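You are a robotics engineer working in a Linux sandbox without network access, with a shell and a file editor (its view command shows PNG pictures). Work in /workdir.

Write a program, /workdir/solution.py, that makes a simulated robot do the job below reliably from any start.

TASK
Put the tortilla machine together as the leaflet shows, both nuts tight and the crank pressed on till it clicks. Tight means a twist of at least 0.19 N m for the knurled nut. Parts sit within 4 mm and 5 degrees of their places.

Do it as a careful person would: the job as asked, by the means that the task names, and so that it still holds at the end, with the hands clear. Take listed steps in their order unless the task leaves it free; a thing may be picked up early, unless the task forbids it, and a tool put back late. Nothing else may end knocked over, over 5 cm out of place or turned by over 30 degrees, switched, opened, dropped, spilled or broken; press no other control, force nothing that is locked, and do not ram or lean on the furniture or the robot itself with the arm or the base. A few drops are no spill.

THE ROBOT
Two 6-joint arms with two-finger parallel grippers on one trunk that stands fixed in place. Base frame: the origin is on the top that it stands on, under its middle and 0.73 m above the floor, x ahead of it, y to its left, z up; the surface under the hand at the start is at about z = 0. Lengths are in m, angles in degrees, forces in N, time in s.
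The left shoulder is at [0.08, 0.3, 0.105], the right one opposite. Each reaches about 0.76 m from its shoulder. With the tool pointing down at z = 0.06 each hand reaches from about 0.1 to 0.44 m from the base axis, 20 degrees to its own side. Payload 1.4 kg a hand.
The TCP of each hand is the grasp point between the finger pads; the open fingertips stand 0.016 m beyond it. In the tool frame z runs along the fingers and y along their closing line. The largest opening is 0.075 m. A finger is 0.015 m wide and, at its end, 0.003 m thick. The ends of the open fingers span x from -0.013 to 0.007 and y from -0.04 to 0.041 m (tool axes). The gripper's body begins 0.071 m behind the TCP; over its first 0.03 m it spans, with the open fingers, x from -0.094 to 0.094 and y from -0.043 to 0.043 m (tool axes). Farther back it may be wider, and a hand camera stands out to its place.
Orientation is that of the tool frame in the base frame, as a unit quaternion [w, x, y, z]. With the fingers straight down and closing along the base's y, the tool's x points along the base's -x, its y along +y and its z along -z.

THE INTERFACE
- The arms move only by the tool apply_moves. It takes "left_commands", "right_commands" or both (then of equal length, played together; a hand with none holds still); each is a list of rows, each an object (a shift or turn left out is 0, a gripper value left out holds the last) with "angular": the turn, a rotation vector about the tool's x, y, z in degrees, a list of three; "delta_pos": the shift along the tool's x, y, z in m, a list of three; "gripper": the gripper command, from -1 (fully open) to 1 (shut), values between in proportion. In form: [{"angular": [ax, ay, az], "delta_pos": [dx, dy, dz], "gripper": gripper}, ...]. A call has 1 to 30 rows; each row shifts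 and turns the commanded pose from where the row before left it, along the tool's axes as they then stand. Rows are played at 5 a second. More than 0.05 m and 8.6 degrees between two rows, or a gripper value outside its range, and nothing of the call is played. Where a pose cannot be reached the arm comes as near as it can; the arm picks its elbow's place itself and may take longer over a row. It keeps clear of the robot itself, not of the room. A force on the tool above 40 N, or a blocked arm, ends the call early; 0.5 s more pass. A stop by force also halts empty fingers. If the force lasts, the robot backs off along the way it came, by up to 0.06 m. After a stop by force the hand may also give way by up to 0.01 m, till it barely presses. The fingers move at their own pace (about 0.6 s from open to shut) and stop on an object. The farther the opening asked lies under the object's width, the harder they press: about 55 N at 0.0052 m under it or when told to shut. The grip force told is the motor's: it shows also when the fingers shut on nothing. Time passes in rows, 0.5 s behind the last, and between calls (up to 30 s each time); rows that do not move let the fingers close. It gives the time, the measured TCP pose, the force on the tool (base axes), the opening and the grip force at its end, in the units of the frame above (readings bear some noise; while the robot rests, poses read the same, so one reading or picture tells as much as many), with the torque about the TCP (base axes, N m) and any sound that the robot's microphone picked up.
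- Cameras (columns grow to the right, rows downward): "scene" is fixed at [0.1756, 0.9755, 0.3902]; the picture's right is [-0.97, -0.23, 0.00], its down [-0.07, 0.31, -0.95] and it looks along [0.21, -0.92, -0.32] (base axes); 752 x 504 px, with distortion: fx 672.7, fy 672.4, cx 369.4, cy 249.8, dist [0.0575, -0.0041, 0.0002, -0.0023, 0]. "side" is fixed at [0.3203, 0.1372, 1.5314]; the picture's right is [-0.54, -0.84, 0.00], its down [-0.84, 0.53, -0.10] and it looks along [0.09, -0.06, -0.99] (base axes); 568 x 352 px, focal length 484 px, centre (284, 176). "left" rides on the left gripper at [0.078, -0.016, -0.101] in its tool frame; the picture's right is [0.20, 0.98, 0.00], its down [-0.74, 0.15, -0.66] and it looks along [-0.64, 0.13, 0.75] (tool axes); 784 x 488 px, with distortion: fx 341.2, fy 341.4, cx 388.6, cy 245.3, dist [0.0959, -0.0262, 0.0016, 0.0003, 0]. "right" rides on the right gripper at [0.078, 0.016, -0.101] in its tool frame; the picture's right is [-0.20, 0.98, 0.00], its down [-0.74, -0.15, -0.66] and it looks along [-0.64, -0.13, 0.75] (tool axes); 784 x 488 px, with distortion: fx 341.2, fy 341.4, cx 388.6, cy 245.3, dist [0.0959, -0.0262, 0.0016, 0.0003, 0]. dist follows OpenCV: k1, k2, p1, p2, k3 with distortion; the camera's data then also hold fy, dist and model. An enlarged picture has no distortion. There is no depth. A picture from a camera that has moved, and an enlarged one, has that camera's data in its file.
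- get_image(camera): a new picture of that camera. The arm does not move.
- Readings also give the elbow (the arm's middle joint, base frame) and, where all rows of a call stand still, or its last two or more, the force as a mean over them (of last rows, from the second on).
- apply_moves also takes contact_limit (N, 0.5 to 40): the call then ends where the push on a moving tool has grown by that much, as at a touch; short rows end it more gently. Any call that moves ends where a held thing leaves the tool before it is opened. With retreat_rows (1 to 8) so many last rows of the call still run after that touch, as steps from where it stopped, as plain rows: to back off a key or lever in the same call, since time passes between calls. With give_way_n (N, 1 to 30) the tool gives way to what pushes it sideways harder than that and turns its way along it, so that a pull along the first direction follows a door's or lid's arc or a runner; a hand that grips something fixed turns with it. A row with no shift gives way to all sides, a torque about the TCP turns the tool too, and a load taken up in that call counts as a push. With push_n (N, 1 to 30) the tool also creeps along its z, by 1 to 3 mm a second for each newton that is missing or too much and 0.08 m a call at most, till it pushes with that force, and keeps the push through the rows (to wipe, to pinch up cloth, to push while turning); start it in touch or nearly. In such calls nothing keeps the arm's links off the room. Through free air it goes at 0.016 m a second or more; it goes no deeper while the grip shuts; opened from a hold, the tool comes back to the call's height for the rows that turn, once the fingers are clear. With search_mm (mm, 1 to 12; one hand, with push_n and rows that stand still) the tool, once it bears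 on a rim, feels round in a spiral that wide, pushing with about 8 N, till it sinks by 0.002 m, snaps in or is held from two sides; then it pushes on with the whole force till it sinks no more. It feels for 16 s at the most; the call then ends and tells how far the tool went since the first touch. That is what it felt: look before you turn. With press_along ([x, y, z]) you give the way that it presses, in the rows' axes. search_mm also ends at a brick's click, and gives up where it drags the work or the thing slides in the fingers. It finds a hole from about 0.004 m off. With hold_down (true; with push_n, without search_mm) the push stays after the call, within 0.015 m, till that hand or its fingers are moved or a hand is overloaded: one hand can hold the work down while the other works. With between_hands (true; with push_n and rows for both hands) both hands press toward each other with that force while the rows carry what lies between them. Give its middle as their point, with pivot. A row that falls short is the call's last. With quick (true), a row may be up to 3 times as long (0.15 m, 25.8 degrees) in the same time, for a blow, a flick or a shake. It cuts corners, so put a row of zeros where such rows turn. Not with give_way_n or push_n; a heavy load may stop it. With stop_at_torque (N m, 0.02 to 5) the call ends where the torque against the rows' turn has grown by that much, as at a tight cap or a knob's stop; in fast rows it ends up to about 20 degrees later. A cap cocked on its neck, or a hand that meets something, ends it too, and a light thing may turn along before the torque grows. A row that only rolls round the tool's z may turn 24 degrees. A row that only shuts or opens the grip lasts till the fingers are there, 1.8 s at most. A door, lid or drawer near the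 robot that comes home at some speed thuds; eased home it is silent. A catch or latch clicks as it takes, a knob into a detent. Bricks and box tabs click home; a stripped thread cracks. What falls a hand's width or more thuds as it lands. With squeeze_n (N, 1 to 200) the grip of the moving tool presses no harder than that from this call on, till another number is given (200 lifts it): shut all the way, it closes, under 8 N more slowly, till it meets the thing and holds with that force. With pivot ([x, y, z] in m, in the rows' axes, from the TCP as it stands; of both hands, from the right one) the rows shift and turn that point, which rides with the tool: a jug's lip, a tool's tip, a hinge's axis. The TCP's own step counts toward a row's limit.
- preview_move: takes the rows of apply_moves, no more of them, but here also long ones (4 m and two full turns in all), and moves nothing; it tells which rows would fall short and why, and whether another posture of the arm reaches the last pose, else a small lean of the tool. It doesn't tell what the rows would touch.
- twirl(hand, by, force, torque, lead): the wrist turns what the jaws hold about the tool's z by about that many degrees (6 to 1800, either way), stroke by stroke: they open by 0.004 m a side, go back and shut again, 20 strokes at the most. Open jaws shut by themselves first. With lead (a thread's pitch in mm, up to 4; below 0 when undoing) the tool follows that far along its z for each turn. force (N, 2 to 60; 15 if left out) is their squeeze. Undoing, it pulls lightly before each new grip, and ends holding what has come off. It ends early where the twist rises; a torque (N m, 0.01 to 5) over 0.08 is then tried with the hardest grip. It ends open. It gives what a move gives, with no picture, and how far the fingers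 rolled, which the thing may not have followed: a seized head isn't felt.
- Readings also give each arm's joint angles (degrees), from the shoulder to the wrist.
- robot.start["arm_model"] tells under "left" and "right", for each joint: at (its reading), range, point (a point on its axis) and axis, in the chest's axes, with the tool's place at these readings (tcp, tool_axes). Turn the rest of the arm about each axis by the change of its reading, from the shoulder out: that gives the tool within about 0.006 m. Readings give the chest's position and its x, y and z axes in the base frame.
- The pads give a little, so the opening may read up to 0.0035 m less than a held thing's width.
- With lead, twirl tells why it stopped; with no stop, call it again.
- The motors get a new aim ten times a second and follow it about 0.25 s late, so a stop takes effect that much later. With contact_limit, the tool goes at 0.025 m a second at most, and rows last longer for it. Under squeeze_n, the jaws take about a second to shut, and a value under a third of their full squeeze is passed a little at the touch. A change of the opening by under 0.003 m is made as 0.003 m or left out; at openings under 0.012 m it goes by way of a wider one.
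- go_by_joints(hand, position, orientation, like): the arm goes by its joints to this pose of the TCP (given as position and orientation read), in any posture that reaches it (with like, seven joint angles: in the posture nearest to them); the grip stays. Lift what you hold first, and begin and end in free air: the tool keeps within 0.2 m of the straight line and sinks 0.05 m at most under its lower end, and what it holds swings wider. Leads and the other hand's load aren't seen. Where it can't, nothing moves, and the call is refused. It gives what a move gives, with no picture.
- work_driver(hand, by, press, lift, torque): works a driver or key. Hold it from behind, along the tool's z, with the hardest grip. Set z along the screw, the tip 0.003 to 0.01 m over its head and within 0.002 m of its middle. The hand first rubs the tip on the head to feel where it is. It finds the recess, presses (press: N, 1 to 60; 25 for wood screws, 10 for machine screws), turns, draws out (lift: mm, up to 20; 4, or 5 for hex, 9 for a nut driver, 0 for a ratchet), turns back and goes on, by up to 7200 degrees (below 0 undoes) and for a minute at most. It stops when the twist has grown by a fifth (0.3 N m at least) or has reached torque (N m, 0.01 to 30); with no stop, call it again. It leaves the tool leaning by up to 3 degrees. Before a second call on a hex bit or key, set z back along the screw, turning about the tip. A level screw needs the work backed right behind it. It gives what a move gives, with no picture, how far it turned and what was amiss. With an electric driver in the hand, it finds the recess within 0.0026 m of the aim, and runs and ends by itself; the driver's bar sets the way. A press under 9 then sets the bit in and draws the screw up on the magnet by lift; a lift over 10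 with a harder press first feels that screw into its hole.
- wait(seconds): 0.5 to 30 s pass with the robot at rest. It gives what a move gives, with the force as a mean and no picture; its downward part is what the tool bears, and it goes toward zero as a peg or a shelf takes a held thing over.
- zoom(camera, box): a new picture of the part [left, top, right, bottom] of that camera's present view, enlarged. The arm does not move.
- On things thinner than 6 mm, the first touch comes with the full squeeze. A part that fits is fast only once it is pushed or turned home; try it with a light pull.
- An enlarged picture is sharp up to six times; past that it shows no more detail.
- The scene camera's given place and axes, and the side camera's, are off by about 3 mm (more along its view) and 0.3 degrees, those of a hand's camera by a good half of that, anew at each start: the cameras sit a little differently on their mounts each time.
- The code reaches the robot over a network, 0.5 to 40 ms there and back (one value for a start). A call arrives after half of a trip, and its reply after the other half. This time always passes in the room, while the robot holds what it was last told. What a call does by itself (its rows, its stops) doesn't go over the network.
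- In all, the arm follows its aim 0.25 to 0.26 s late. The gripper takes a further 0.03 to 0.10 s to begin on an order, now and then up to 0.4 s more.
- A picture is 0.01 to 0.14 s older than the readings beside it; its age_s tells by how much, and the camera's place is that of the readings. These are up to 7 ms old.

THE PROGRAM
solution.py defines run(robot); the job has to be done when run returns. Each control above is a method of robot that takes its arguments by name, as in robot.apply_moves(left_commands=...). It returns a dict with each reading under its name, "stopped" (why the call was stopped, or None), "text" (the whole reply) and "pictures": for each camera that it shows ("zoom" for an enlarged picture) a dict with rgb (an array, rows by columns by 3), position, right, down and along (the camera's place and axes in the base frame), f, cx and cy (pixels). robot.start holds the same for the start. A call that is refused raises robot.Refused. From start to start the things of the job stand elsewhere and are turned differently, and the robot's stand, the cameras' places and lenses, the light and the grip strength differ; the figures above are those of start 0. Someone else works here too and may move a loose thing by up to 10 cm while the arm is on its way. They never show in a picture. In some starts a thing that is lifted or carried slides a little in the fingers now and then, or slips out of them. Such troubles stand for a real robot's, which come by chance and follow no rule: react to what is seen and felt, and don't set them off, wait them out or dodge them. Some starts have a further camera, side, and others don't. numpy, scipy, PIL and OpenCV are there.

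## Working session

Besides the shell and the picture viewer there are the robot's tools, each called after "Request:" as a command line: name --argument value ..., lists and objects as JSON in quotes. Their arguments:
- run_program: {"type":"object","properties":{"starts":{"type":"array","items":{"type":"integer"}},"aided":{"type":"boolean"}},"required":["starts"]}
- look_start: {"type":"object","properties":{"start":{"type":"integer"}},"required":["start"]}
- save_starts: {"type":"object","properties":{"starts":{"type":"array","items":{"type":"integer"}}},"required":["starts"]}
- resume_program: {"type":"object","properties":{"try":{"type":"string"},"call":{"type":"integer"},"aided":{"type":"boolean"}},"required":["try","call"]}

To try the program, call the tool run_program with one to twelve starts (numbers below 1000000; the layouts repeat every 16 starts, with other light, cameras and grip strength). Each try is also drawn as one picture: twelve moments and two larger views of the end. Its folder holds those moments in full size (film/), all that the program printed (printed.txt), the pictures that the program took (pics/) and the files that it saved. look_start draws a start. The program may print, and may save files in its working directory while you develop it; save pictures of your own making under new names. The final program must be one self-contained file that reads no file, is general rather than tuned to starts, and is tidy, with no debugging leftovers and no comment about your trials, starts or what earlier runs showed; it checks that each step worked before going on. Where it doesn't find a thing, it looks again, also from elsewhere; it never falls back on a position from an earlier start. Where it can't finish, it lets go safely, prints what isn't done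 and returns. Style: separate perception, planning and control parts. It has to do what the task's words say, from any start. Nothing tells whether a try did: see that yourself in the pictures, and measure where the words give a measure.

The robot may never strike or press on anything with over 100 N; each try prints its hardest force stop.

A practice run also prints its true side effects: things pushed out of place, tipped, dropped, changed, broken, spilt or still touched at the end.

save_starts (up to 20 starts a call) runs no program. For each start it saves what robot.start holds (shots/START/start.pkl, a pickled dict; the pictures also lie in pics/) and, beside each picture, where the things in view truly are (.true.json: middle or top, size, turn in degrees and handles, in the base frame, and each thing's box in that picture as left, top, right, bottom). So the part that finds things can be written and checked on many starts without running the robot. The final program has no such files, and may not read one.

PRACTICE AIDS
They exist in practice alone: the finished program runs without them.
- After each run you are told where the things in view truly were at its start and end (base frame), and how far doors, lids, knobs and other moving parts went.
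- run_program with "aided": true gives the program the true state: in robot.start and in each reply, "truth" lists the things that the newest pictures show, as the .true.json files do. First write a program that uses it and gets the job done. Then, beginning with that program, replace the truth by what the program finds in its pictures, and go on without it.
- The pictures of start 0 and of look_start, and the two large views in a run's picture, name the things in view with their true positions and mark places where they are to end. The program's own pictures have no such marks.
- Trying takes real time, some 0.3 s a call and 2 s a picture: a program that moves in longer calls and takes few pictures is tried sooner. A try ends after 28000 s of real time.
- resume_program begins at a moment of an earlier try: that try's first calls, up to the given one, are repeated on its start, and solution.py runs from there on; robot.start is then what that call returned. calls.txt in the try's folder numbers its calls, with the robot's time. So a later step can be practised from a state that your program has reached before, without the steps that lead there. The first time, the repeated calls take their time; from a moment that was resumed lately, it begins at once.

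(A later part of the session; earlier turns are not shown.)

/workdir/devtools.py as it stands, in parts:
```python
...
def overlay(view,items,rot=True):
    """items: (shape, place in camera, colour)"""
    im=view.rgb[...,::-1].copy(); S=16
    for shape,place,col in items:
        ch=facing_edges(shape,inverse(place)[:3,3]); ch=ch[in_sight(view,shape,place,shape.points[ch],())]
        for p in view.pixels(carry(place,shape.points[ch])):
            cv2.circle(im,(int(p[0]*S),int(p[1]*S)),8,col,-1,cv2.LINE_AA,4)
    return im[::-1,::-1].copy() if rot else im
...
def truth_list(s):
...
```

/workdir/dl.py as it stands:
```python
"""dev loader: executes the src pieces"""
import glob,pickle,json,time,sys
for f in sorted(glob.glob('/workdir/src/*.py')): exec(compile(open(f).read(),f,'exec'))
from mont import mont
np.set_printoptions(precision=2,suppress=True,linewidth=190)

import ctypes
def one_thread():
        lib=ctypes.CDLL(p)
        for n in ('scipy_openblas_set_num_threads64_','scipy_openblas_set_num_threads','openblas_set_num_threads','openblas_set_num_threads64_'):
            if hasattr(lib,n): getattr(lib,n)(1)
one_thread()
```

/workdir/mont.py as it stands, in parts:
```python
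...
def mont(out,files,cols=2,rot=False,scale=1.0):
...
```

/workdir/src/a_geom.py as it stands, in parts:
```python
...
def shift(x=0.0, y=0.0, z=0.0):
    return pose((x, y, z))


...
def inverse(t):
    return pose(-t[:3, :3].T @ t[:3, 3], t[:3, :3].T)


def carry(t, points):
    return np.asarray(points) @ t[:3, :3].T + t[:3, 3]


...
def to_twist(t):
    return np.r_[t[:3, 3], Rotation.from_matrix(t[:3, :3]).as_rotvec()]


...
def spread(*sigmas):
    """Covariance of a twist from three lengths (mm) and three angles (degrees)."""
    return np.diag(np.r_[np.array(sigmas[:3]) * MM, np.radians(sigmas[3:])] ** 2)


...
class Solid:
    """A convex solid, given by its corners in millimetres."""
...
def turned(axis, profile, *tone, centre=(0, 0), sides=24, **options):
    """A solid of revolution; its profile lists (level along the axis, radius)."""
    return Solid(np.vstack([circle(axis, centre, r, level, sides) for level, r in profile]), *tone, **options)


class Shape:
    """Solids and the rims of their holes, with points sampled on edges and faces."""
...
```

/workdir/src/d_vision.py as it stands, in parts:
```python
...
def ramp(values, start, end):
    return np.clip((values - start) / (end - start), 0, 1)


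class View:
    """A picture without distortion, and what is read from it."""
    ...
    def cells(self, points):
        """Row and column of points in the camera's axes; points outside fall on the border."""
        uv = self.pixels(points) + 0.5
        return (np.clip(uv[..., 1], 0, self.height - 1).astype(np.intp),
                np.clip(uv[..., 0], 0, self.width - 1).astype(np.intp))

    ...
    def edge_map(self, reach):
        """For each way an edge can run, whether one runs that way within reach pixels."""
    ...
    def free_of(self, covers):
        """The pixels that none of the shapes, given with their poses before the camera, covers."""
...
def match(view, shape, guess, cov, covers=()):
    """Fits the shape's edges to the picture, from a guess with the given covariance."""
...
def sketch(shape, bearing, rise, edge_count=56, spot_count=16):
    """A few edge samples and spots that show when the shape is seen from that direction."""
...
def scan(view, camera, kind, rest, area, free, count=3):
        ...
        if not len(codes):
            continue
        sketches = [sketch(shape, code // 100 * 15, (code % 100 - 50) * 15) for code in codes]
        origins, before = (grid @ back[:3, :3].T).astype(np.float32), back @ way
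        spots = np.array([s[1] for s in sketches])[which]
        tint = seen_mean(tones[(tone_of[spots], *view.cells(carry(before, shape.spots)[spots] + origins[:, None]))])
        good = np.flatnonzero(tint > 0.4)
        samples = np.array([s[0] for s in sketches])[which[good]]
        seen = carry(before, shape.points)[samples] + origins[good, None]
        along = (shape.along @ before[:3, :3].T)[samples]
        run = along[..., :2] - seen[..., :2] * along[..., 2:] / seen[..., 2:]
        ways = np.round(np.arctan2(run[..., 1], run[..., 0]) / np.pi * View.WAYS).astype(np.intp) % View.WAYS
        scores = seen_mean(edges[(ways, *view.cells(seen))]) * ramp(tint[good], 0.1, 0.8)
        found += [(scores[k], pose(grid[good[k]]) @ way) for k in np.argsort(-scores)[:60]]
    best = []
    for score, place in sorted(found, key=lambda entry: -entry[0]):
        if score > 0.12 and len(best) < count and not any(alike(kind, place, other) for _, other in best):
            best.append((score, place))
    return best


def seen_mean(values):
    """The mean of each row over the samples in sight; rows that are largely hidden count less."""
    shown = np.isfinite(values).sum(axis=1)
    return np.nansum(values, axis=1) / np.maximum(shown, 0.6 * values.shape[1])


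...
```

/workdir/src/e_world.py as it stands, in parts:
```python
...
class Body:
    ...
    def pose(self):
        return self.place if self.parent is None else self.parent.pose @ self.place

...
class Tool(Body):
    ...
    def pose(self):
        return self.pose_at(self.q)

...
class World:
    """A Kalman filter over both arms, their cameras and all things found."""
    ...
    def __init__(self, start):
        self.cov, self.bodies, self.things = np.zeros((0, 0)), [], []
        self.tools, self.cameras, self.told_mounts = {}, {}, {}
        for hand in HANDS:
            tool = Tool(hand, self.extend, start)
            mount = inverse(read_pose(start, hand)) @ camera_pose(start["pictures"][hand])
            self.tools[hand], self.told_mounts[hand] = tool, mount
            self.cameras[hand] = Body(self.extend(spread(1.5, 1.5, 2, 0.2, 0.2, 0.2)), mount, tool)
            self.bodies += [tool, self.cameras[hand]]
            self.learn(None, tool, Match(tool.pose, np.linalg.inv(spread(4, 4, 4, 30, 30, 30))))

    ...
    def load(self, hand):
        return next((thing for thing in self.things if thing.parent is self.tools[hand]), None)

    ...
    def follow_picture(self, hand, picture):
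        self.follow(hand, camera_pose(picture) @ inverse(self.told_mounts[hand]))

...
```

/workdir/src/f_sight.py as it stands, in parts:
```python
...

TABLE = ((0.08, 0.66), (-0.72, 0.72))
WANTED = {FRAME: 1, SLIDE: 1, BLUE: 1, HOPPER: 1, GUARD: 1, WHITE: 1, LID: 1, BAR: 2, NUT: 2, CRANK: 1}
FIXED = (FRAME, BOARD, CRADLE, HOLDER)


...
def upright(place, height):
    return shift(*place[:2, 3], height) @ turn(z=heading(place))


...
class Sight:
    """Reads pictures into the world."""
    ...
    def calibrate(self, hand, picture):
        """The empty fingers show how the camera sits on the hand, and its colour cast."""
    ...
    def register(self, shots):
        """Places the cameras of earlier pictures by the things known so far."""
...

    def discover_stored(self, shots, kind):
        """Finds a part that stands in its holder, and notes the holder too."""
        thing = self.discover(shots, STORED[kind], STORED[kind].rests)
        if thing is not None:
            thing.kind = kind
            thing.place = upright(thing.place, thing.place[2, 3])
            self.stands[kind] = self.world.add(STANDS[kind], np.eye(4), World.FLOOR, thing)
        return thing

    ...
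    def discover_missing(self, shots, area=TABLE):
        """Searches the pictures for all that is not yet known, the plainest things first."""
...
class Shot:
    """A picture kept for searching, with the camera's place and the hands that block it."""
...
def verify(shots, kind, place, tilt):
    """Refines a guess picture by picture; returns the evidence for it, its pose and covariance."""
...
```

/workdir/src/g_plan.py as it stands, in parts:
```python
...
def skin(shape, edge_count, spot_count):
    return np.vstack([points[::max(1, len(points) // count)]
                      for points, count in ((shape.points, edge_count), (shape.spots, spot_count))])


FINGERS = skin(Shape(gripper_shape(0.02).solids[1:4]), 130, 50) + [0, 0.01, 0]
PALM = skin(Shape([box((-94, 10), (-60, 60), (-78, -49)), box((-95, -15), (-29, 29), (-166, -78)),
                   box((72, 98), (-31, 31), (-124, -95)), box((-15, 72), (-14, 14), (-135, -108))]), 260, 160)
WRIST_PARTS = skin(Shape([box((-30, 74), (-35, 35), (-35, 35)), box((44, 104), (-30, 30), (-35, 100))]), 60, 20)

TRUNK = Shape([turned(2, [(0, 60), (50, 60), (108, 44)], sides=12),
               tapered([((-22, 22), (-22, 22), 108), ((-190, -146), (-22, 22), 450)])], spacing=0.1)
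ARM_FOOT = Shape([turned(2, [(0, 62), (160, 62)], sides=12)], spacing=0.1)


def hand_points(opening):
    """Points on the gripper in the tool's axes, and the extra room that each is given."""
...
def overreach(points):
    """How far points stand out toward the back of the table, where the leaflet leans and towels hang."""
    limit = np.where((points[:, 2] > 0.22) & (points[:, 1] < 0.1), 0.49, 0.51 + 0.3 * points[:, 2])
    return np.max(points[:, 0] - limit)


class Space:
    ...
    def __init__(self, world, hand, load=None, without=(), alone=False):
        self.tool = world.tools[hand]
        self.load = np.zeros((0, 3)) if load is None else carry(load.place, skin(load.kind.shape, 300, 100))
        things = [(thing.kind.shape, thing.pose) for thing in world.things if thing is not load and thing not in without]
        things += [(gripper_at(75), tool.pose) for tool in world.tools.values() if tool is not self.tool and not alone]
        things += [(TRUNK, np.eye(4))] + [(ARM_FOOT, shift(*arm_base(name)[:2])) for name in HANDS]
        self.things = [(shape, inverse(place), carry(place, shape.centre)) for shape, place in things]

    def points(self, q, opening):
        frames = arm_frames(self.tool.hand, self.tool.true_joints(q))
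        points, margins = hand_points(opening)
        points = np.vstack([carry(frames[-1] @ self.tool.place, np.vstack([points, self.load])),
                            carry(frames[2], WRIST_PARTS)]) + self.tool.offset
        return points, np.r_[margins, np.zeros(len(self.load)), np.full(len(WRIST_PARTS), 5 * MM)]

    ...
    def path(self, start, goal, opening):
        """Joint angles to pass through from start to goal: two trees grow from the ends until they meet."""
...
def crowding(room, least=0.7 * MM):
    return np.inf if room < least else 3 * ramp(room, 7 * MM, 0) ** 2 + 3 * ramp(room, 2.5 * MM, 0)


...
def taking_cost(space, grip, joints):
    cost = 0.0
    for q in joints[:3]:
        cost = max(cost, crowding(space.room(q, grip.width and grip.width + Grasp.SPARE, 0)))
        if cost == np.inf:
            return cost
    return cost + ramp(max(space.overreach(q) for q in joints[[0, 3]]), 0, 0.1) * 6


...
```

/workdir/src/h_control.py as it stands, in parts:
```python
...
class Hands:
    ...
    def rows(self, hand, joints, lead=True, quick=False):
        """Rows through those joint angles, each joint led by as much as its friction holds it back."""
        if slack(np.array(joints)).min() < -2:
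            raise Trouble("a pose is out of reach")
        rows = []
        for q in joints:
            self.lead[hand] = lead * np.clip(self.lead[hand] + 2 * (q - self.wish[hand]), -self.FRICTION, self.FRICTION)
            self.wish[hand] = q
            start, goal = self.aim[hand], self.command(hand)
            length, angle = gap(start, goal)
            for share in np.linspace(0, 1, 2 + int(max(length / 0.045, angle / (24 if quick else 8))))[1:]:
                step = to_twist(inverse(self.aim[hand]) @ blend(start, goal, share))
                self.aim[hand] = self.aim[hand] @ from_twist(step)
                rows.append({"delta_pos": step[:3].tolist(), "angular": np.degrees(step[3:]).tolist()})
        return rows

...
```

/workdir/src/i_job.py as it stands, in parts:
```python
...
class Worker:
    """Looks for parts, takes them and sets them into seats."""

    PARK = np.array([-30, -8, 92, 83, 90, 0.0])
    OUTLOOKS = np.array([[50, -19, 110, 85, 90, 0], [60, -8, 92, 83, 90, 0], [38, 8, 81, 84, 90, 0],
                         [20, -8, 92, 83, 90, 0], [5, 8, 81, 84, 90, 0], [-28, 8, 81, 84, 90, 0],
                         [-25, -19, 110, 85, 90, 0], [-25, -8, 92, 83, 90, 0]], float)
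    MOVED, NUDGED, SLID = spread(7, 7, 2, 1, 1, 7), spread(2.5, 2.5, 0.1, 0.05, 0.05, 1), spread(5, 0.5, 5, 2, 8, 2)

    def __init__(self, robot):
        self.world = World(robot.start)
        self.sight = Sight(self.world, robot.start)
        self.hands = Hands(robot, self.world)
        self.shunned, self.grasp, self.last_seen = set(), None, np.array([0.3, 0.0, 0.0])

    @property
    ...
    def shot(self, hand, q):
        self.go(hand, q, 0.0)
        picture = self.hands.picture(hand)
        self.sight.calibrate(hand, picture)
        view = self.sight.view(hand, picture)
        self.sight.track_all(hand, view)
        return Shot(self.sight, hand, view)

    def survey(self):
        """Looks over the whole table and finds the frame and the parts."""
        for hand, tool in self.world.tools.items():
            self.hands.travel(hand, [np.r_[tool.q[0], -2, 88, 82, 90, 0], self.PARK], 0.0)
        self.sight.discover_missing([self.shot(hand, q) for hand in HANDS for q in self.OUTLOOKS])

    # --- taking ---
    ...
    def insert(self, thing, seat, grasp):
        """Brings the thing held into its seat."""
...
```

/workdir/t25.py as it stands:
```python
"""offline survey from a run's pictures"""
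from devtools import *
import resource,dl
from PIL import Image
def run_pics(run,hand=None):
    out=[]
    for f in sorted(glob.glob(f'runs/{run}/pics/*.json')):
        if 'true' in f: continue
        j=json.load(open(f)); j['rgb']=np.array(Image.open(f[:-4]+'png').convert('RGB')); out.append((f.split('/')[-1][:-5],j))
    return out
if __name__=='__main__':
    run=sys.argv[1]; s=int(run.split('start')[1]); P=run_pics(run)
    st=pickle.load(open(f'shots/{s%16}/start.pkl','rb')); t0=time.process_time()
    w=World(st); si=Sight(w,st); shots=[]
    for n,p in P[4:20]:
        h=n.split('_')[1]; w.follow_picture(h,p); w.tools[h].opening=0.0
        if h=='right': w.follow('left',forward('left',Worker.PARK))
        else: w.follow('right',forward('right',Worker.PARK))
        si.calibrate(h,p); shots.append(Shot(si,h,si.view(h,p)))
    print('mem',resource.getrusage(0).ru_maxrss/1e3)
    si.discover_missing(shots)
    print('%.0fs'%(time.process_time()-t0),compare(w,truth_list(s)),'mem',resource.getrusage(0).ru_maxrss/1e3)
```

View /workdir/v/a.jpg

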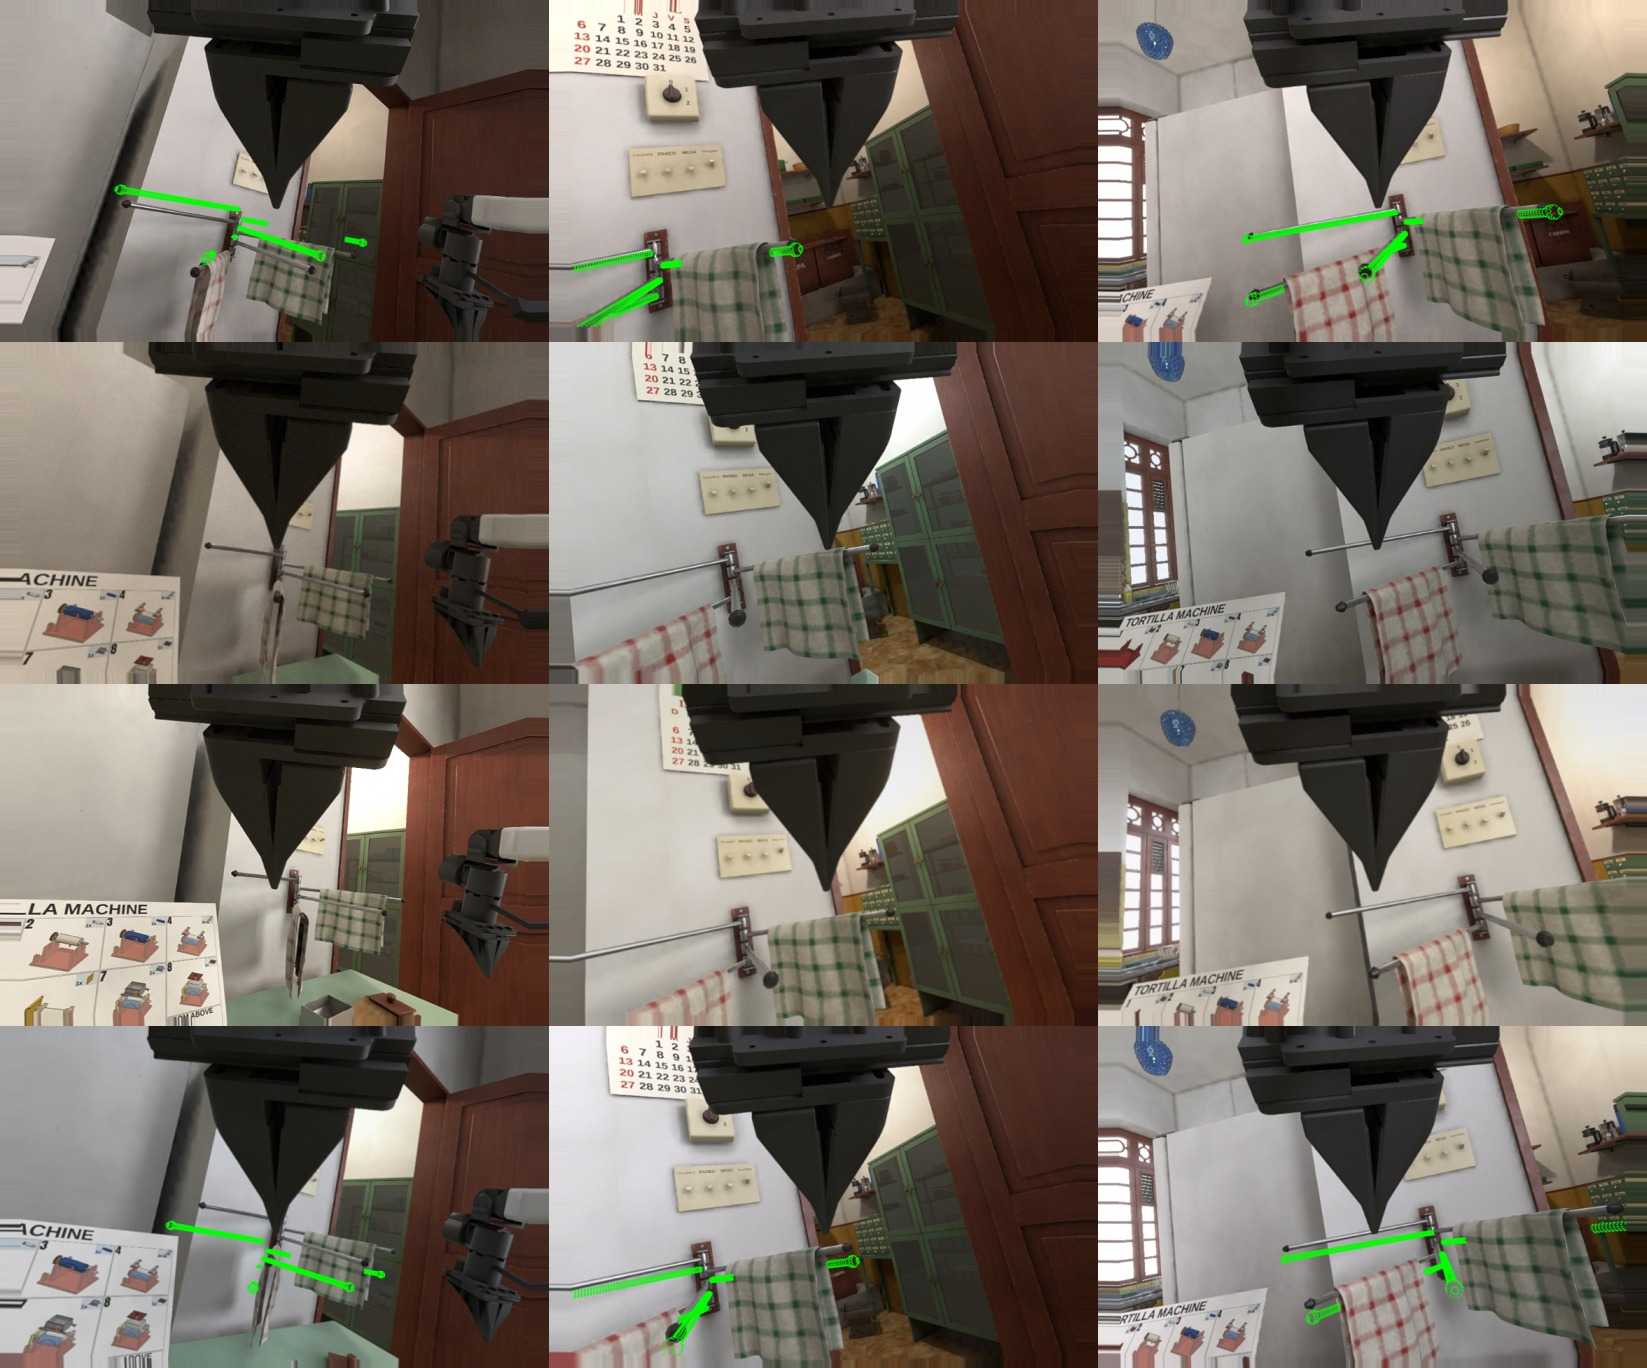

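```bash
cd /workdir; python - <<'E'
p='/workdir/src/d_vision.py'; s=open(p).read()
s=s.replace('''        seen = carry(before, shape.points)[samples] + origins[good, None]
        along = (shape.along @ before[:3, :3].T)[samples]
        run = along[..., :2] - seen[..., :2] * along[..., 2:] / seen[..., 2:]
        ways = np.round(np.arctan2(run[..., 1], run[..., 0]) / np.pi * View.WAYS).astype(np.intp) % View.WAYS
        scores = seen_mean(edges[(ways, *view.cells(seen))]) * ramp(tint[good], 0.1, 0.8)
''','''        scores = edge_fit(view, edges, shape, before, samples, origins[good]) * ramp(tint[good], 0.1, 0.8)
''')
s=s.replace('''def seen_mean(values):''','''def edge_fit(view, edges, shape, place, samples, shifts):
    """For each shift of the shape before the camera, how well its edge samples lie on the picture's edges."""
    seen = carry(place, shape.points)[samples] + shifts[:, None]
    along = (shape.along @ place[:3, :3].T)[samples]
    run = along[..., :2] - seen[..., :2] * along[..., 2:] / seen[..., 2:]
    ways = np.round(np.arctan2(run[..., 1], run[..., 0]) / np.pi * View.WAYS).astype(np.intp) % View.WAYS
    return seen_mean(edges[(ways, *view.cells(seen))])


def seen_mean(values):''')
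open(p,'w').write(s)

p='/workdir/src/f_sight.py'; s=open(p).read()
s=s.replace('''    def discover_stored(self''','''    def discover_rack(self, shot):
        """Finds the towel rack on the wall behind the table, in a picture that looks level."""
        shape, back, view = RACK.shape, inverse(shot.camera), shot.view
        edges = np.where(view.free_of([cover[:2] for cover in shot.hands]), view.edge_map(9), np.nan)
        grid = np.stack(np.meshgrid(*(np.arange(*ends, 0.012) for ends in WALL)), axis=-1).reshape(-1, 3)
        samples = sketch(shape, 180, 15, 90)[0]
        scores = edge_fit(view, edges, shape, back, np.tile(samples, (len(grid), 1)), grid @ back[:3, :3].T)
        found = max((match(view, shape, back @ pose(grid[k]), spread(10, 10, 10, 1.5, 1.5, 1.5), shot.hands)
                     for k in np.argsort(-scores)[:6]), key=lambda found: found.support)
        self.last = found, np.sort(scores)[::-1][[0, 5, 50]]
        if found.support > 0.5 and found.length > 300:
            tip = carry(shot.camera @ found.place, RACK_TIP)
            self.world.rack = shift(*(tip - RACK_TIP)[:2])

    def discover_stored(self''')
s=s.replace('''TABLE = ((0.08, 0.66), (-0.72, 0.72))
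''','''TABLE = ((0.08, 0.66), (-0.72, 0.72))
WALL = ((0.75, 0.95), (-0.7, 0.1), (-0.024, 0.025))
RACK_TIP = RACK.shape.corners[RACK.shape.corners[:, 0].argmin()]
''')
open(p,'w').write(s)
p='/workdir/src/e_world.py'; s=open(p).read()
s=s.replace("self.cov, self.bodies, self.things = np.zeros((0, 0)), [], []","self.cov, self.bodies, self.things, self.rack = np.zeros((0, 0)), [], [], None")
open(p,'w').write(s)
E
cat > t26.py <<'E'
from t25 import *
ims=[]
for s in (2,4,6,9):
    P=run_pics('021_start%d'%s); fy=[t for t in truth_list(s) if 'frame' in t['name']][0]['centre'][1]
    st=pickle.load(open(f'shots/{s%16}/start.pkl','rb')); w=World(st); si=Sight(w,st)
    for n,p in P[5:]:
        w.follow_picture('right',p); w.tools['right'].opening=0; w.rack=None; si.calibrate('right',p); t0=time.time()
        sh=Shot(si,'right',si.view('right',p)); si.discover_rack(sh); f,sc=si.last
        print(s,n,'%.1fs'%(time.time()-t0),'sup %.2f len %.0f'%(f.support,f.length),sc,None if w.rack is None else ((w.rack[:2,3]-[0.856,fy-0.368])*1e3).round(),np.degrees(to_twist(sh.camera@f.place)[3:]))
        ims.append(overlay(sh.view,[(RACK.shape,f.place,(0,255,0))]))
mont('v/a.jpg',ims,3,scale=0.7)
E
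python t26.py
```

```text
2 009_right 0.5s sup 0.60 len 2741 [0.55 0.53 0.47] [-17.   5.] [-1.56 -0.75 -0.08]
2 011_right 0.5s sup 0.64 len 3251 [0.53 0.52 0.46] [12.  5.] [-0.41 -0.77  0.26]
4 009_right 0.4s sup 0.65 len 2913 [0.5  0.49 0.37] [ 39. -11.] [-2.11 -2.56 -1.9 ]
4 011_right 0.5s sup 0.32 len 3285 [0.32 0.28 0.25] None [ 2.23 -1.88 -3.5 ]
6 009_right 0.4s sup 0.66 len 3034 [0.54 0.53 0.47] [13.  7.] [-0.24  1.12  0.39]
6 011_right 0.5s sup 0.60 len 3096 [0.56 0.55 0.47] [7. 5.] [-0.29  1.47  1.3 ]
9 009_right 0.5s sup 0.67 len 2698 [0.51 0.5  0.43] [11. -4.] [-2.14 -1.78  0.57]
9 011_right 0.5s sup 0.65 len 2962 [0.57 0.56 0.45] [2. 5.] [-0.89 -2.18 -1.05]
```

View /workdir/v/a.jpg

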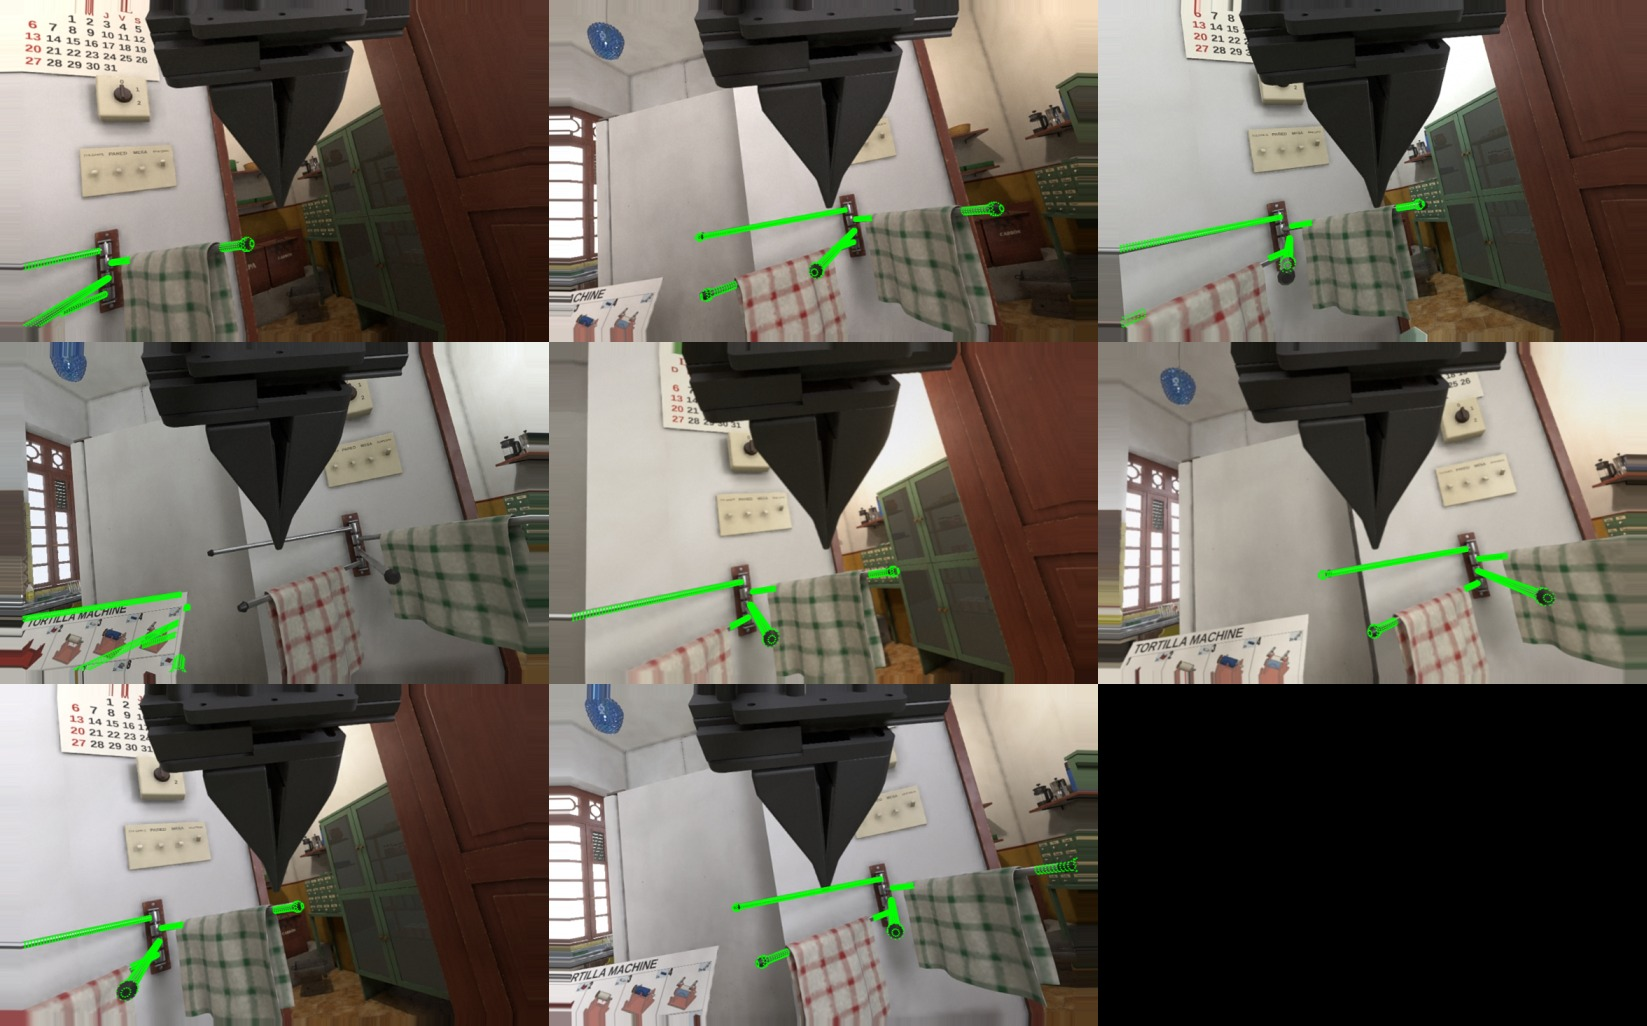

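```bash
cd /workdir; python - <<'E'
p='/workdir/src/f_sight.py'; s=open(p).read()
a=s.index('    def discover_rack'); b=s.index('    def discover_stored')
s=s[:a]+'''    def discover_rack(self, shots):
        """Finds the towel rack on the wall behind the table, in pictures that look level."""
        self.register(shots)
        grid = np.stack(np.meshgrid(*(np.arange(*ends, 0.01) for ends in WALL)), axis=-1).reshape(-1, 3)
        samples, scores = np.tile(sketch(RACK.shape, 160, 15, 90)[0], (len(grid), 1)), 0.0
        for shot in shots:
            back, free = inverse(shot.camera), shot.view.free_of([cover[:2] for cover in shot.hands])
            scores += edge_fit(shot.view, np.where(free, shot.view.edge_map(9), np.nan), RACK.shape, back, samples,
                               grid @ back[:3, :3].T) / len(shots)
        evidence, place, _ = max((verify(shots, RACK, pose(grid[k]), 0.3) for k in np.argsort(-scores)[:4]), key=first)
        self.last = evidence, place, np.sort(scores)[::-1][[0, 5, 50]]
        if scores.max() > 0.3 and evidence > 0:
            self.world.rack = upright(place, 0)

'''+s[b:]
s=s.replace('''WALL = ((0.75, 0.95), (-0.7, 0.1), (-0.024, 0.025))
RACK_TIP = RACK.shape.corners[RACK.shape.corners[:, 0].argmin()]
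''','''WALL = ((0.75, 0.95), (-0.7, 0.1), (-0.01, 0.015))
''')
open(p,'w').write(s)

p='/workdir/src/g_plan.py'; s=open(p).read()
s=s.replace('''WRIST_PARTS = skin(Shape([box((-30, 74), (-35, 35), (-35, 35)), box((44, 104), (-30, 30), (-35, 100))]), 60, 20)
''','''WRIST_PARTS = skin(Shape([box((-30, 74), (-35, 35), (-35, 38)), turned(2, [(-30, 30), (96, 30)], centre=(74, 0))]), 70, 110)
FOREARM_END = skin(Shape([box((150, 245), (-32, 32), (28, 92))]), 30, 20)
''')
s=s.replace('''    """How far points stand out toward the back of the table, where the leaflet leans and towels hang."""
    limit = np.where((points[:, 2] > 0.22) & (points[:, 1] < 0.1), 0.49, 0.51 + 0.3 * points[:, 2])
    return np.max(points[:, 0] - limit)''','''    """How far points stand out toward the back of the table, where the leaflet leans."""
    return np.max(points[:, 0] - 0.51 - 0.3 * points[:, 2])''')
s=s.replace('''        self.things = [(shape, inverse(place), carry(place, shape.centre)) for shape, place in things]
''','''        things += [(shape, world.rack) for shape in RACK_ROOM if world.rack is not None]
        self.things = [(shape, inverse(place), carry(place, shape.centre)) for shape, place in things]
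''')
s=s.replace('''                            carry(frames[2], WRIST_PARTS)]) + self.tool.offset
        return points, np.r_[margins, np.zeros(len(self.load)), np.full(len(WRIST_PARTS), 5 * MM)]''','''                            carry(frames[2], WRIST_PARTS), carry(frames[1], FOREARM_END)]) + self.tool.offset
        return points, np.r_[margins, np.zeros(len(self.load)), np.full(len(WRIST_PARTS) + len(FOREARM_END), 3 * MM)]''')
s=s.replace('''ARM_FOOT = Shape([turned(2, [(0, 62), (160, 62)], sides=12)], spacing=0.1)
''','''ARM_FOOT = Shape([turned(2, [(0, 62), (160, 62)], sides=12)], spacing=0.1)
RACK_ROOM = [Shape([Solid((solid.corners[:, None] / MM + 10 * np.vstack([np.eye(3), -np.eye(3)])).reshape(-1, 3))], spacing=0.1)
             for solid in RACK.shape.solids if solid.corners[:, 0].min() < -0.25]
''')
s=s.replace('''    for q in joints[:3]:
        cost = max(cost, crowding(''','''    for q in joints:
        cost = max(cost, crowding(''')
open(p,'w').write(s)

p='/workdir/src/i_job.py'; s=open(p).read()
s=s.replace('''[38, 8, 81, 84, 90, 0],
                         [20, -8, 92, 83, 90, 0], [5, 8, 81, 84, 90, 0], [-28, 8, 81, 84, 90, 0],''','''[38, 6, 83, 84, 90, 0],
                         [20, -8, 92, 83, 90, 0], [5, 5, 84, 84, 90, 0], [-28, 6, 83, 84, 90, 0],''')
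s=s.replace('''    MOVED, NUDGED''','''    LEVEL = {"left": np.array([50, -30, 85, 68, 90, 0.0]), "right": np.array([12, -30, 85, 68, 90, 0.0])}
    MOVED, NUDGED''')
s=s.replace('''        self.sight.discover_missing([self.shot(hand, q) for hand in HANDS for q in self.OUTLOOKS])
''','''        shots = [[self.shot(hand, q) for q in (self.LEVEL[hand], *self.OUTLOOKS)] for hand in HANDS]
        self.sight.discover_missing([shot for series in shots for shot in series[1:]])
        self.sight.discover_rack([series[0] for series in shots])
        if self.world.rack is None:
            self.sight.discover_rack([self.shot(hand, self.LEVEL[hand] - [18, 4, 0, 0, 0, 0]) for hand in HANDS])
''')
open(p,'w').write(s)
E
python - <<'E'
import sys; sys.path.insert(0,'/workdir')
from dl import *
print([(len(s.planes),s.half_size.round(3)) for s in RACK_ROOM],len(WRIST_PARTS),len(FOREARM_END),len(PALM),len(FINGERS))
E
cat t14.py
```

```text
[(58, array([0.16, 0.13, 0.02])), (90, array([0.02, 0.02, 0.02])), (26, array([0.13, 0.11, 0.11])), (54, array([0.2 , 0.03, 0.01])), (92, array([0.02, 0.02, 0.02])), (54, array([0.17, 0.11, 0.02])), (86, array([0.02, 0.02, 0.02])), (26, array([0.14, 0.1 , 0.12]))] 206 50 513 262
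from devtools import *
def truth_world(s):
    st=pickle.load(open(f'shots/{s}/start.pkl','rb')); w=World(st)
    for t in truth_list(s):
        k,T=truth_pose(t)
        if k is None: continue
        if k is BAR and t.get('tilt',0)>3: T=shift(z=0.004)@T
        if k is NUT and t.get('tilt',0)>3: T=pose(t['centre'])@turn(x=57)@pose(-k.shape.centre)
        th=w.add(k,T,World.FLOOR)
        if k in STANDS: w.add(STANDS[k],T,World.FLOOR)
    for h in HANDS: w.tools[h].q=np.array([-30,-8,92,83,90,0.])
    return w
def report(w,th,seat,g,t0,paths=False):
    frame=w.all(FRAME)[0]; t1=time.time()
    tool=w.tools[g.hand]; P=th.pose@g.grip.place; Q=seat.pose(frame,g.variant)@g.grip.place; sp=Space(w,g.hand,without=[th])
    qa,qb=tool.joints_at(P),tool.joints_at(Q)
    info='room %.1f %.1f over %.0f'%(sp.room(qa,g.grip.width+.014)*1e3,sp.room(tool.joints_at(pose(seat.way_out*g.release)@Q),g.grip.width+.004)*1e3,sp.overreach(qa)*1e3)
    n=''
    if paths:
        L=taking_poses(tool,th.pose,g.grip.place[None])[0,3]
        th.parent,th.place=tool,inverse(g.grip.place)
        try: n=len(Space(w,g.hand,th).path(tool.joints_at(L),tool.joints_at(pose(seat.way_out*seat.stops[0])@Q),g.grip.width))
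        except Trouble: n='NOPATH'
    th.parent,th.place=None,seat.pose(frame,g.variant,g.release if seat.kind in (SLIDE,CRANK) else 0)
    print('  %-12s %s c%.1f rel%.1f w%.0f at'%(seat.name,g.hand[0],g.cost,g.release*1e3,g.grip.width*1e3),(g.grip.place[:3,3]*1e3).round().astype(int),'z',P[:3,2].round(1),Q[:3,2].round(1),'sl %d %d'%(slack(qa),slack(qb)),info,n,'%.0fs'%(t1-t0))
if __name__=='__main__':
  only=[a for a in sys.argv[1:] if not a.isdigit()]
  for s in [int(a) for a in sys.argv[1:] if a.isdigit()]:
    w=truth_world(s); frame=w.all(FRAME)[0]; used=[]; print('start',s)
    for seat in leaflet():
        t0=time.time(); ths=[t for t in w.all(seat.kind) if t not in used]
        if only and not any(o in seat.name for o in only): ths[0].place=seat.pose(frame,np.eye(4)); used.append(ths[0]); continue
        g,th=min([(choose_grasp(w,t,seat),t) for t in ths],key=lambda e:e[0].cost if e[0] else 99); used.append(th)
        if (g is None or g.cost>8) and seat.kind is not GUARD:
            lb=lay_by(w,th); g1=choose_grasp(w,th,lb)
            if g1: print('   direct',g and round(g.cost,1),'via',(lb.pose(frame,g1.variant)[:2,3]*1e3).round(),round(heading(lb.pose(frame,g1.variant)))); report(w,th,lb,g1,t0); g=choose_grasp(w,th,seat)
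        if g is None: print('  ',seat.name,'NONE'); th.place=seat.pose(frame,np.eye(4)); continue
        report(w,th,seat,g,t0,True)
        if seat.kind in (SLIDE,CRANK):
            t0=time.time()
            if seat.kind is SLIDE: s2=Seat('push',SLIDE,at(-3.3,0,11.8),(30,),way_out=-EX); pk=pokes(SLIDE,(-61.8,0,17),EX)
            else: s2=Seat('press',CRANK,at(SLOT_X,-79,AXLE_Z),(10,),way_out=-EY,variants=[(turn(y=90),0)]); pk=pokes(CRANK,(0,-26,0),EY); th.place=s2.pose(frame,turn(y=90),0.01)
            g=choose_grasp(w,th,s2,pk)
            if g is None: print('   push NONE',len(pk))
            else: report(w,th,s2,g,t0)
```

```bash
cd /workdir; python - <<'E'
p='/workdir/t14.py'; s=open(p).read()
s=s.replace("    for h in HANDS: w.tools[h].q=","    w.rack=shift(0.856,w.all(FRAME)[0].pose[1,3]+0.0125-0.368)\n    for h in HANDS: w.tools[h].q=")
open(p,'w').write(s)
E
(python t14.py 0 1 2 3 4 5 6 7 hopper lid crank slide > v/p0.txt 2>&1 &  python t14.py 8 9 10 11 12 13 14 15 hopper lid crank slide > v/p1.txt 2>&1; wait); cat v/p0.txt v/p1.txt | grep -v "^  slide\|^  push" | cut -c1-150
```

```text
start 0
  hopper       r c2.1 rel0.0 w3 at [-35 -13  49] z [-0.  -0.5 -0.9] [ 0.   0.5 -0.9] sl 8 21 room 12.0 12.0 over -11 3 0s
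  lid          r c0.9 rel0.0 w25 at [-1 -5 35] z [ 0.4  0.3 -0.9] [ 0.1  0.5 -0.9] sl 44 24 room 12.0 12.0 over -11 3 0s
  crank        r c3.0 rel0.0 w20 at [ 52 -46  11] z [ 0.   0.3 -0.9] [-0.2  0.3 -0.9] sl 28 12 room 3.9 12.0 over -126 4 0s
  press        r c2.9 rel0.0 w0 at [  4 -41   0] z [ 0.   0.5 -0.8] [ 0.   0.5 -0.8] sl 40 41 room 12.0 5.0 over -136  0s
start 1
  hopper       r c0.6 rel0.0 w3 at [-35  -4  49] z [-0.1  0.3 -0.9] [ 0.   0.3 -0.9] sl 23 17 room 12.0 12.0 over -47 2 0s
  lid          r c1.7 rel0.0 w25 at [-6 -1 34] z [ 0.4  0.5 -0.8] [ 0.6  0.1 -0.8] sl 46 27 room 9.6 12.0 over 2 2 0s
  crank        r c3.0 rel0.0 w20 at [ 52 -46  11] z [-0.1  0.3 -0.9] [-0.2  0.3 -0.9] sl 20 12 room 3.9 12.0 over -56 4 0s
  press        r c2.9 rel0.0 w0 at [  4 -41   0] z [ 0.   0.5 -0.8] [ 0.   0.5 -0.8] sl 40 41 room 12.0 5.0 over -136  0s
start 2
  hopper       l c1.1 rel0.0 w3 at [-35   4  49] z [ 0.  -0.3 -0.9] [ 0.  -0.3 -0.9] sl 17 16 room 12.0 12.0 over -79 3 0s
  lid          r c2.8 rel0.0 w25 at [-1  6 34] z [ 0.6 -0.1 -0.8] [-0.1  0.6 -0.8] sl 64 18 room 12.0 12.0 over 6 3 0s
  crank        r c3.6 rel0.0 w20 at [ 52 -49   9] z [-0.   0.3 -0.9] [ 0.   0.3 -0.9] sl 27 21 room 2.6 9.9 over -109 3 0s
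  press        r c2.9 rel0.0 w0 at [  4 -41   0] z [ 0.   0.5 -0.8] [ 0.   0.5 -0.8] sl 44 44 room 12.0 5.0 over -136  0s
start 3
  hopper       l c2.5 rel0.0 w3 at [-35 -12  48] z [ 0.  -0.6 -0.8] [ 0.  -0.6 -0.8] sl 31 35 room 12.0 12.0 over -68 3 0s
  lid          r c0.9 rel0.0 w25 at [ 1  5 35] z [ 0.4 -0.3 -0.9] [ 0.1  0.5 -0.9] sl 58 21 room 12.0 12.0 over -5 4 0s
  crank        r c3.6 rel0.0 w20 at [ 52 -49   9] z [-0.   0.3 -0.9] [ 0.   0.3 -0.9] sl 12 24 room 2.6 9.9 over -108 2 0s
  press        r c2.9 rel0.0 w0 at [  4 -41   0] z [ 0.   0.5 -0.8] [ 0.   0.5 -0.8] sl 43 43 room 12.0 5.0 over -136  0s
start 4
  hopper       r c1.0 rel0.0 w3 at [-35  14  49] z [ 0.   0.3 -0.9] [ 0.   0.3 -0.9] sl 26 18 room 12.0 12.0 over -39 2 0s
  lid          r c0.7 rel0.0 w25 at [ 3  3 36] z [ 0.3  0.2 -0.9] [ 0.3  0.2 -0.9] sl 31 15 room 12.0 12.0 over -26 3 0s
  crank        r c2.4 rel0.0 w20 at [ 52 -42  10] z [-0. -0. -1.] [ 0. -0. -1.] sl 32 10 room 5.0 12.0 over -115 2 0s
  press        r c2.9 rel0.0 w0 at [ -9 -39   0] z [ 0.   0.5 -0.8] [ 0.   0.5 -0.8] sl 21 18 room 12.0 5.1 over -119  0s
start 5
  hopper       r c0.6 rel0.0 w3 at [-35  -4  49] z [ 0.   0.3 -0.9] [ 0.   0.3 -0.9] sl 28 17 room 12.0 12.0 over -28 3 0s
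  lid          r c1.6 rel0.0 w25 at [ 5  4 34] z [ 0.6  0.  -0.8] [ 0.5  0.4 -0.8] sl 64 44 room 12.0 12.0 over -1 3 0s
  crank        r c3.0 rel0.0 w20 at [ 52 -46  11] z [ 0.   0.3 -0.9] [-0.2  0.3 -0.9] sl 31 12 room 3.9 12.0 over -105 4 0s
  press        r c2.9 rel0.0 w0 at [  4 -41   0] z [ 0.   0.5 -0.8] [ 0.   0.5 -0.8] sl 40 41 room 12.0 5.0 over -136  0s
start 6
  hopper       r c0.8 rel0.0 w3 at [35  4 49] z [-0.   0.3 -0.9] [ 0.   0.3 -0.9] sl 17 18 room 8.8 12.0 over 1 4 0s
  lid          r c1.3 rel0.0 w25 at [-1 -5 35] z [ 0.5 -0.2 -0.9] [ 0.1  0.5 -0.9] sl 55 23 room 6.0 12.0 over 6 5 0s
  crank        r c2.2 rel0.0 w20 at [ 52 -42  10] z [ 0. -0. -1.] [ 0. -0. -1.] sl 23 17 room 5.0 12.0 over -56 3 0s
  press        r c2.9 rel0.0 w0 at [ -9 -39   0] z [ 0.   0.5 -0.8] [ 0.   0.5 -0.8] sl 28 30 room 12.0 5.1 over -120  0s
start 7
  hopper       r c0.6 rel0.0 w3 at [-35  -4  49] z [ 0.1  0.3 -0.9] [ 0.   0.3 -0.9] sl 30 17 room 12.0 12.0 over -40 2 0s
  lid          r c1.2 rel0.0 w25 at [-5 -2 35] z [ 0.5 -0.  -0.9] [ 0.5  0.2 -0.9] sl 59 21 room 12.0 12.0 over 6 3 0s
  crank        r c3.0 rel0.0 w20 at [ 52 -46  11] z [ 0.1  0.3 -0.9] [-0.2  0.3 -0.9] sl 34 12 room 3.9 12.0 over -129 3 0s
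  press        r c2.9 rel0.0 w0 at [  4 -41   0] z [ 0.   0.5 -0.8] [ 0.   0.5 -0.8] sl 40 41 room 12.0 5.0 over -136  0s
start 8
  hopper       r c0.6 rel0.0 w3 at [-35  -4  49] z [ 0.   0.3 -0.9] [ 0.   0.3 -0.9] sl 28 17 room 12.0 12.0 over -38 2 0s
  lid          r c2.3 rel0.0 w25 at [-2  0 37] z [ 0.3  0.4 -0.9] [ 0.5 -0.1 -0.9] sl 8 9 room 5.8 12.0 over 10 4 0s
  crank        r c3.0 rel0.0 w20 at [ 52 -46  11] z [ 0.   0.3 -0.9] [-0.2  0.3 -0.9] sl 31 12 room 3.9 12.0 over -103 3 0s
  press        r c2.9 rel0.0 w0 at [  4 -41   0] z [ 0.   0.5 -0.8] [ 0.   0.5 -0.8] sl 40 41 room 12.0 5.0 over -136  0s
start 9
  hopper       r c0.9 rel0.0 w3 at [35  5 49] z [-0.   0.5 -0.9] [ 0.   0.5 -0.9] sl 31 29 room 12.0 12.0 over -37 2 0s
  lid          r c0.9 rel0.0 w25 at [ 4  4 35] z [ 0.5 -0.  -0.9] [ 0.4  0.3 -0.9] sl 59 28 room 12.0 12.0 over -1 4 0s
  crank        r c3.0 rel0.0 w20 at [ 52 -46  11] z [ 0.   0.3 -0.9] [-0.2  0.3 -0.9] sl 29 12 room 3.9 12.0 over -106 4 0s
  press        r c2.9 rel0.0 w0 at [  4 -41   0] z [ 0.   0.5 -0.8] [ 0.   0.5 -0.8] sl 40 41 room 12.0 5.0 over -136  0s
start 10
  hopper       r c0.6 rel0.0 w3 at [-35  -4  49] z [ 0.1  0.3 -0.9] [ 0.   0.3 -0.9] sl 30 17 room 12.0 12.0 over -39 3 0s
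  lid          r c1.6 rel0.0 w25 at [ 0 -6 34] z [ 0.5 -0.4 -0.8] [ 0.   0.6 -0.8] sl 66 32 room 12.0 12.0 over -0 4 0s
  crank        r c3.0 rel0.0 w20 at [ 52 -46  11] z [ 0.1  0.3 -0.9] [-0.2  0.3 -0.9] sl 33 12 room 3.9 12.0 over -128 2 0s
  press        r c2.9 rel0.0 w0 at [  4 -41   0] z [ 0.   0.5 -0.8] [ 0.   0.5 -0.8] sl 40 41 room 12.0 5.0 over -136  0s
start 11
  hopper       r c0.9 rel0.0 w3 at [-35  -5  49] z [ 0.2  0.5 -0.9] [ 0.   0.5 -0.9] sl 46 23 room 7.8 12.0 over -27 2 0s
  lid          r c1.6 rel0.0 w25 at [ 0 -6 34] z [ 0.6 -0.  -0.8] [ 0.   0.6 -0.8] sl 50 29 room 12.0 12.0 over -52 2 0s
  crank        r c3.6 rel0.0 w20 at [ 52 -49   9] z [ 0.   0.3 -0.9] [ 0.   0.3 -0.9] sl 30 21 room 2.6 9.9 over -113 2 0s
  press        r c2.9 rel0.0 w0 at [  4 -41   0] z [ 0.   0.5 -0.8] [ 0.   0.5 -0.8] sl 44 44 room 12.0 5.0 over -136  0s
start 12
  hopper       l c1.6 rel0.0 w3 at [-35   6  48] z [-0.  -0.6 -0.8] [ 0.  -0.6 -0.8] sl 36 25 room 12.0 12.0 over -35 2 0s
  lid          r c1.6 rel0.0 w25 at [-1 -6 34] z [ 0.2  0.6 -0.8] [ 0.1  0.6 -0.8] sl 33 35 room 12.0 12.0 over -47 3 0s
  crank        r c3.6 rel0.0 w20 at [ 52 -49   9] z [ 0.   0.3 -0.9] [ 0.   0.3 -0.9] sl 26 21 room 2.6 9.9 over -92 3 0s
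  press        r c2.9 rel0.0 w0 at [  4 -41   0] z [ 0.   0.5 -0.8] [ 0.   0.5 -0.8] sl 44 44 room 12.0 5.0 over -136  0s
start 13
  hopper       r c1.4 rel0.0 w3 at [-35  14  49] z [ 0.   0.3 -0.9] [ 0.   0.3 -0.9] sl 26 15 room 12.0 12.0 over -28 3 0s
  lid          r c1.6 rel0.0 w25 at [-6 -1 34] z [ 0.6 -0.  -0.8] [ 0.6  0.1 -0.8] sl 63 27 room 12.0 12.0 over -2 3 0s
  crank        r c3.0 rel0.0 w20 at [ 52 -46  11] z [ 0.   0.3 -0.9] [-0.2  0.3 -0.9] sl 26 12 room 3.9 12.0 over -88 4 0s
  press        r c2.9 rel0.0 w0 at [  4 -41   0] z [ 0.   0.5 -0.8] [ 0.   0.5 -0.8] sl 40 41 room 12.0 5.0 over -136  0s
start 14
  hopper       r c0.4 rel0.0 w3 at [-35  -4  49] z [ 0.2  0.3 -0.9] [ 0.   0.3 -0.9] sl 34 18 room 12.0 12.0 over -29 3 0s
  lid          r c0.9 rel0.0 w25 at [-5 -1 35] z [ 0.5  0.1 -0.9] [ 0.5  0.1 -0.9] sl 47 24 room 12.0 12.0 over -15 3 0s
  crank        r c2.2 rel0.0 w20 at [ 52 -42  10] z [ 0. -0. -1.] [ 0. -0. -1.] sl 25 17 room 5.0 12.0 over -96 5 0s
  press        r c2.9 rel0.0 w0 at [ -9 -39   0] z [ 0.   0.5 -0.8] [ 0.   0.5 -0.8] sl 28 30 room 12.0 5.1 over -120  0s
start 15
  hopper       r c0.4 rel0.0 w3 at [-35  -4  49] z [-0.   0.3 -0.9] [ 0.   0.3 -0.9] sl 21 19 room 12.0 12.0 over -31 2 0s
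  lid          r c1.6 rel0.0 w25 at [-6  1 34] z [ 0.6  0.1 -0.8] [ 0.6 -0.1 -0.8] sl 68 22 room 12.0 12.0 over -6 3 0s
  crank        r c2.4 rel0.0 w20 at [ 52 -42  10] z [ 0. -0. -1.] [ 0. -0. -1.] sl 29 10 room 5.0 12.0 over -65 2 0s
  press        r c2.9 rel0.0 w0 at [ -9 -39   0] z [ 0.   0.5 -0.8] [ 0.   0.5 -0.8] sl 21 18 room 12.0 5.1 over -119  0s
```

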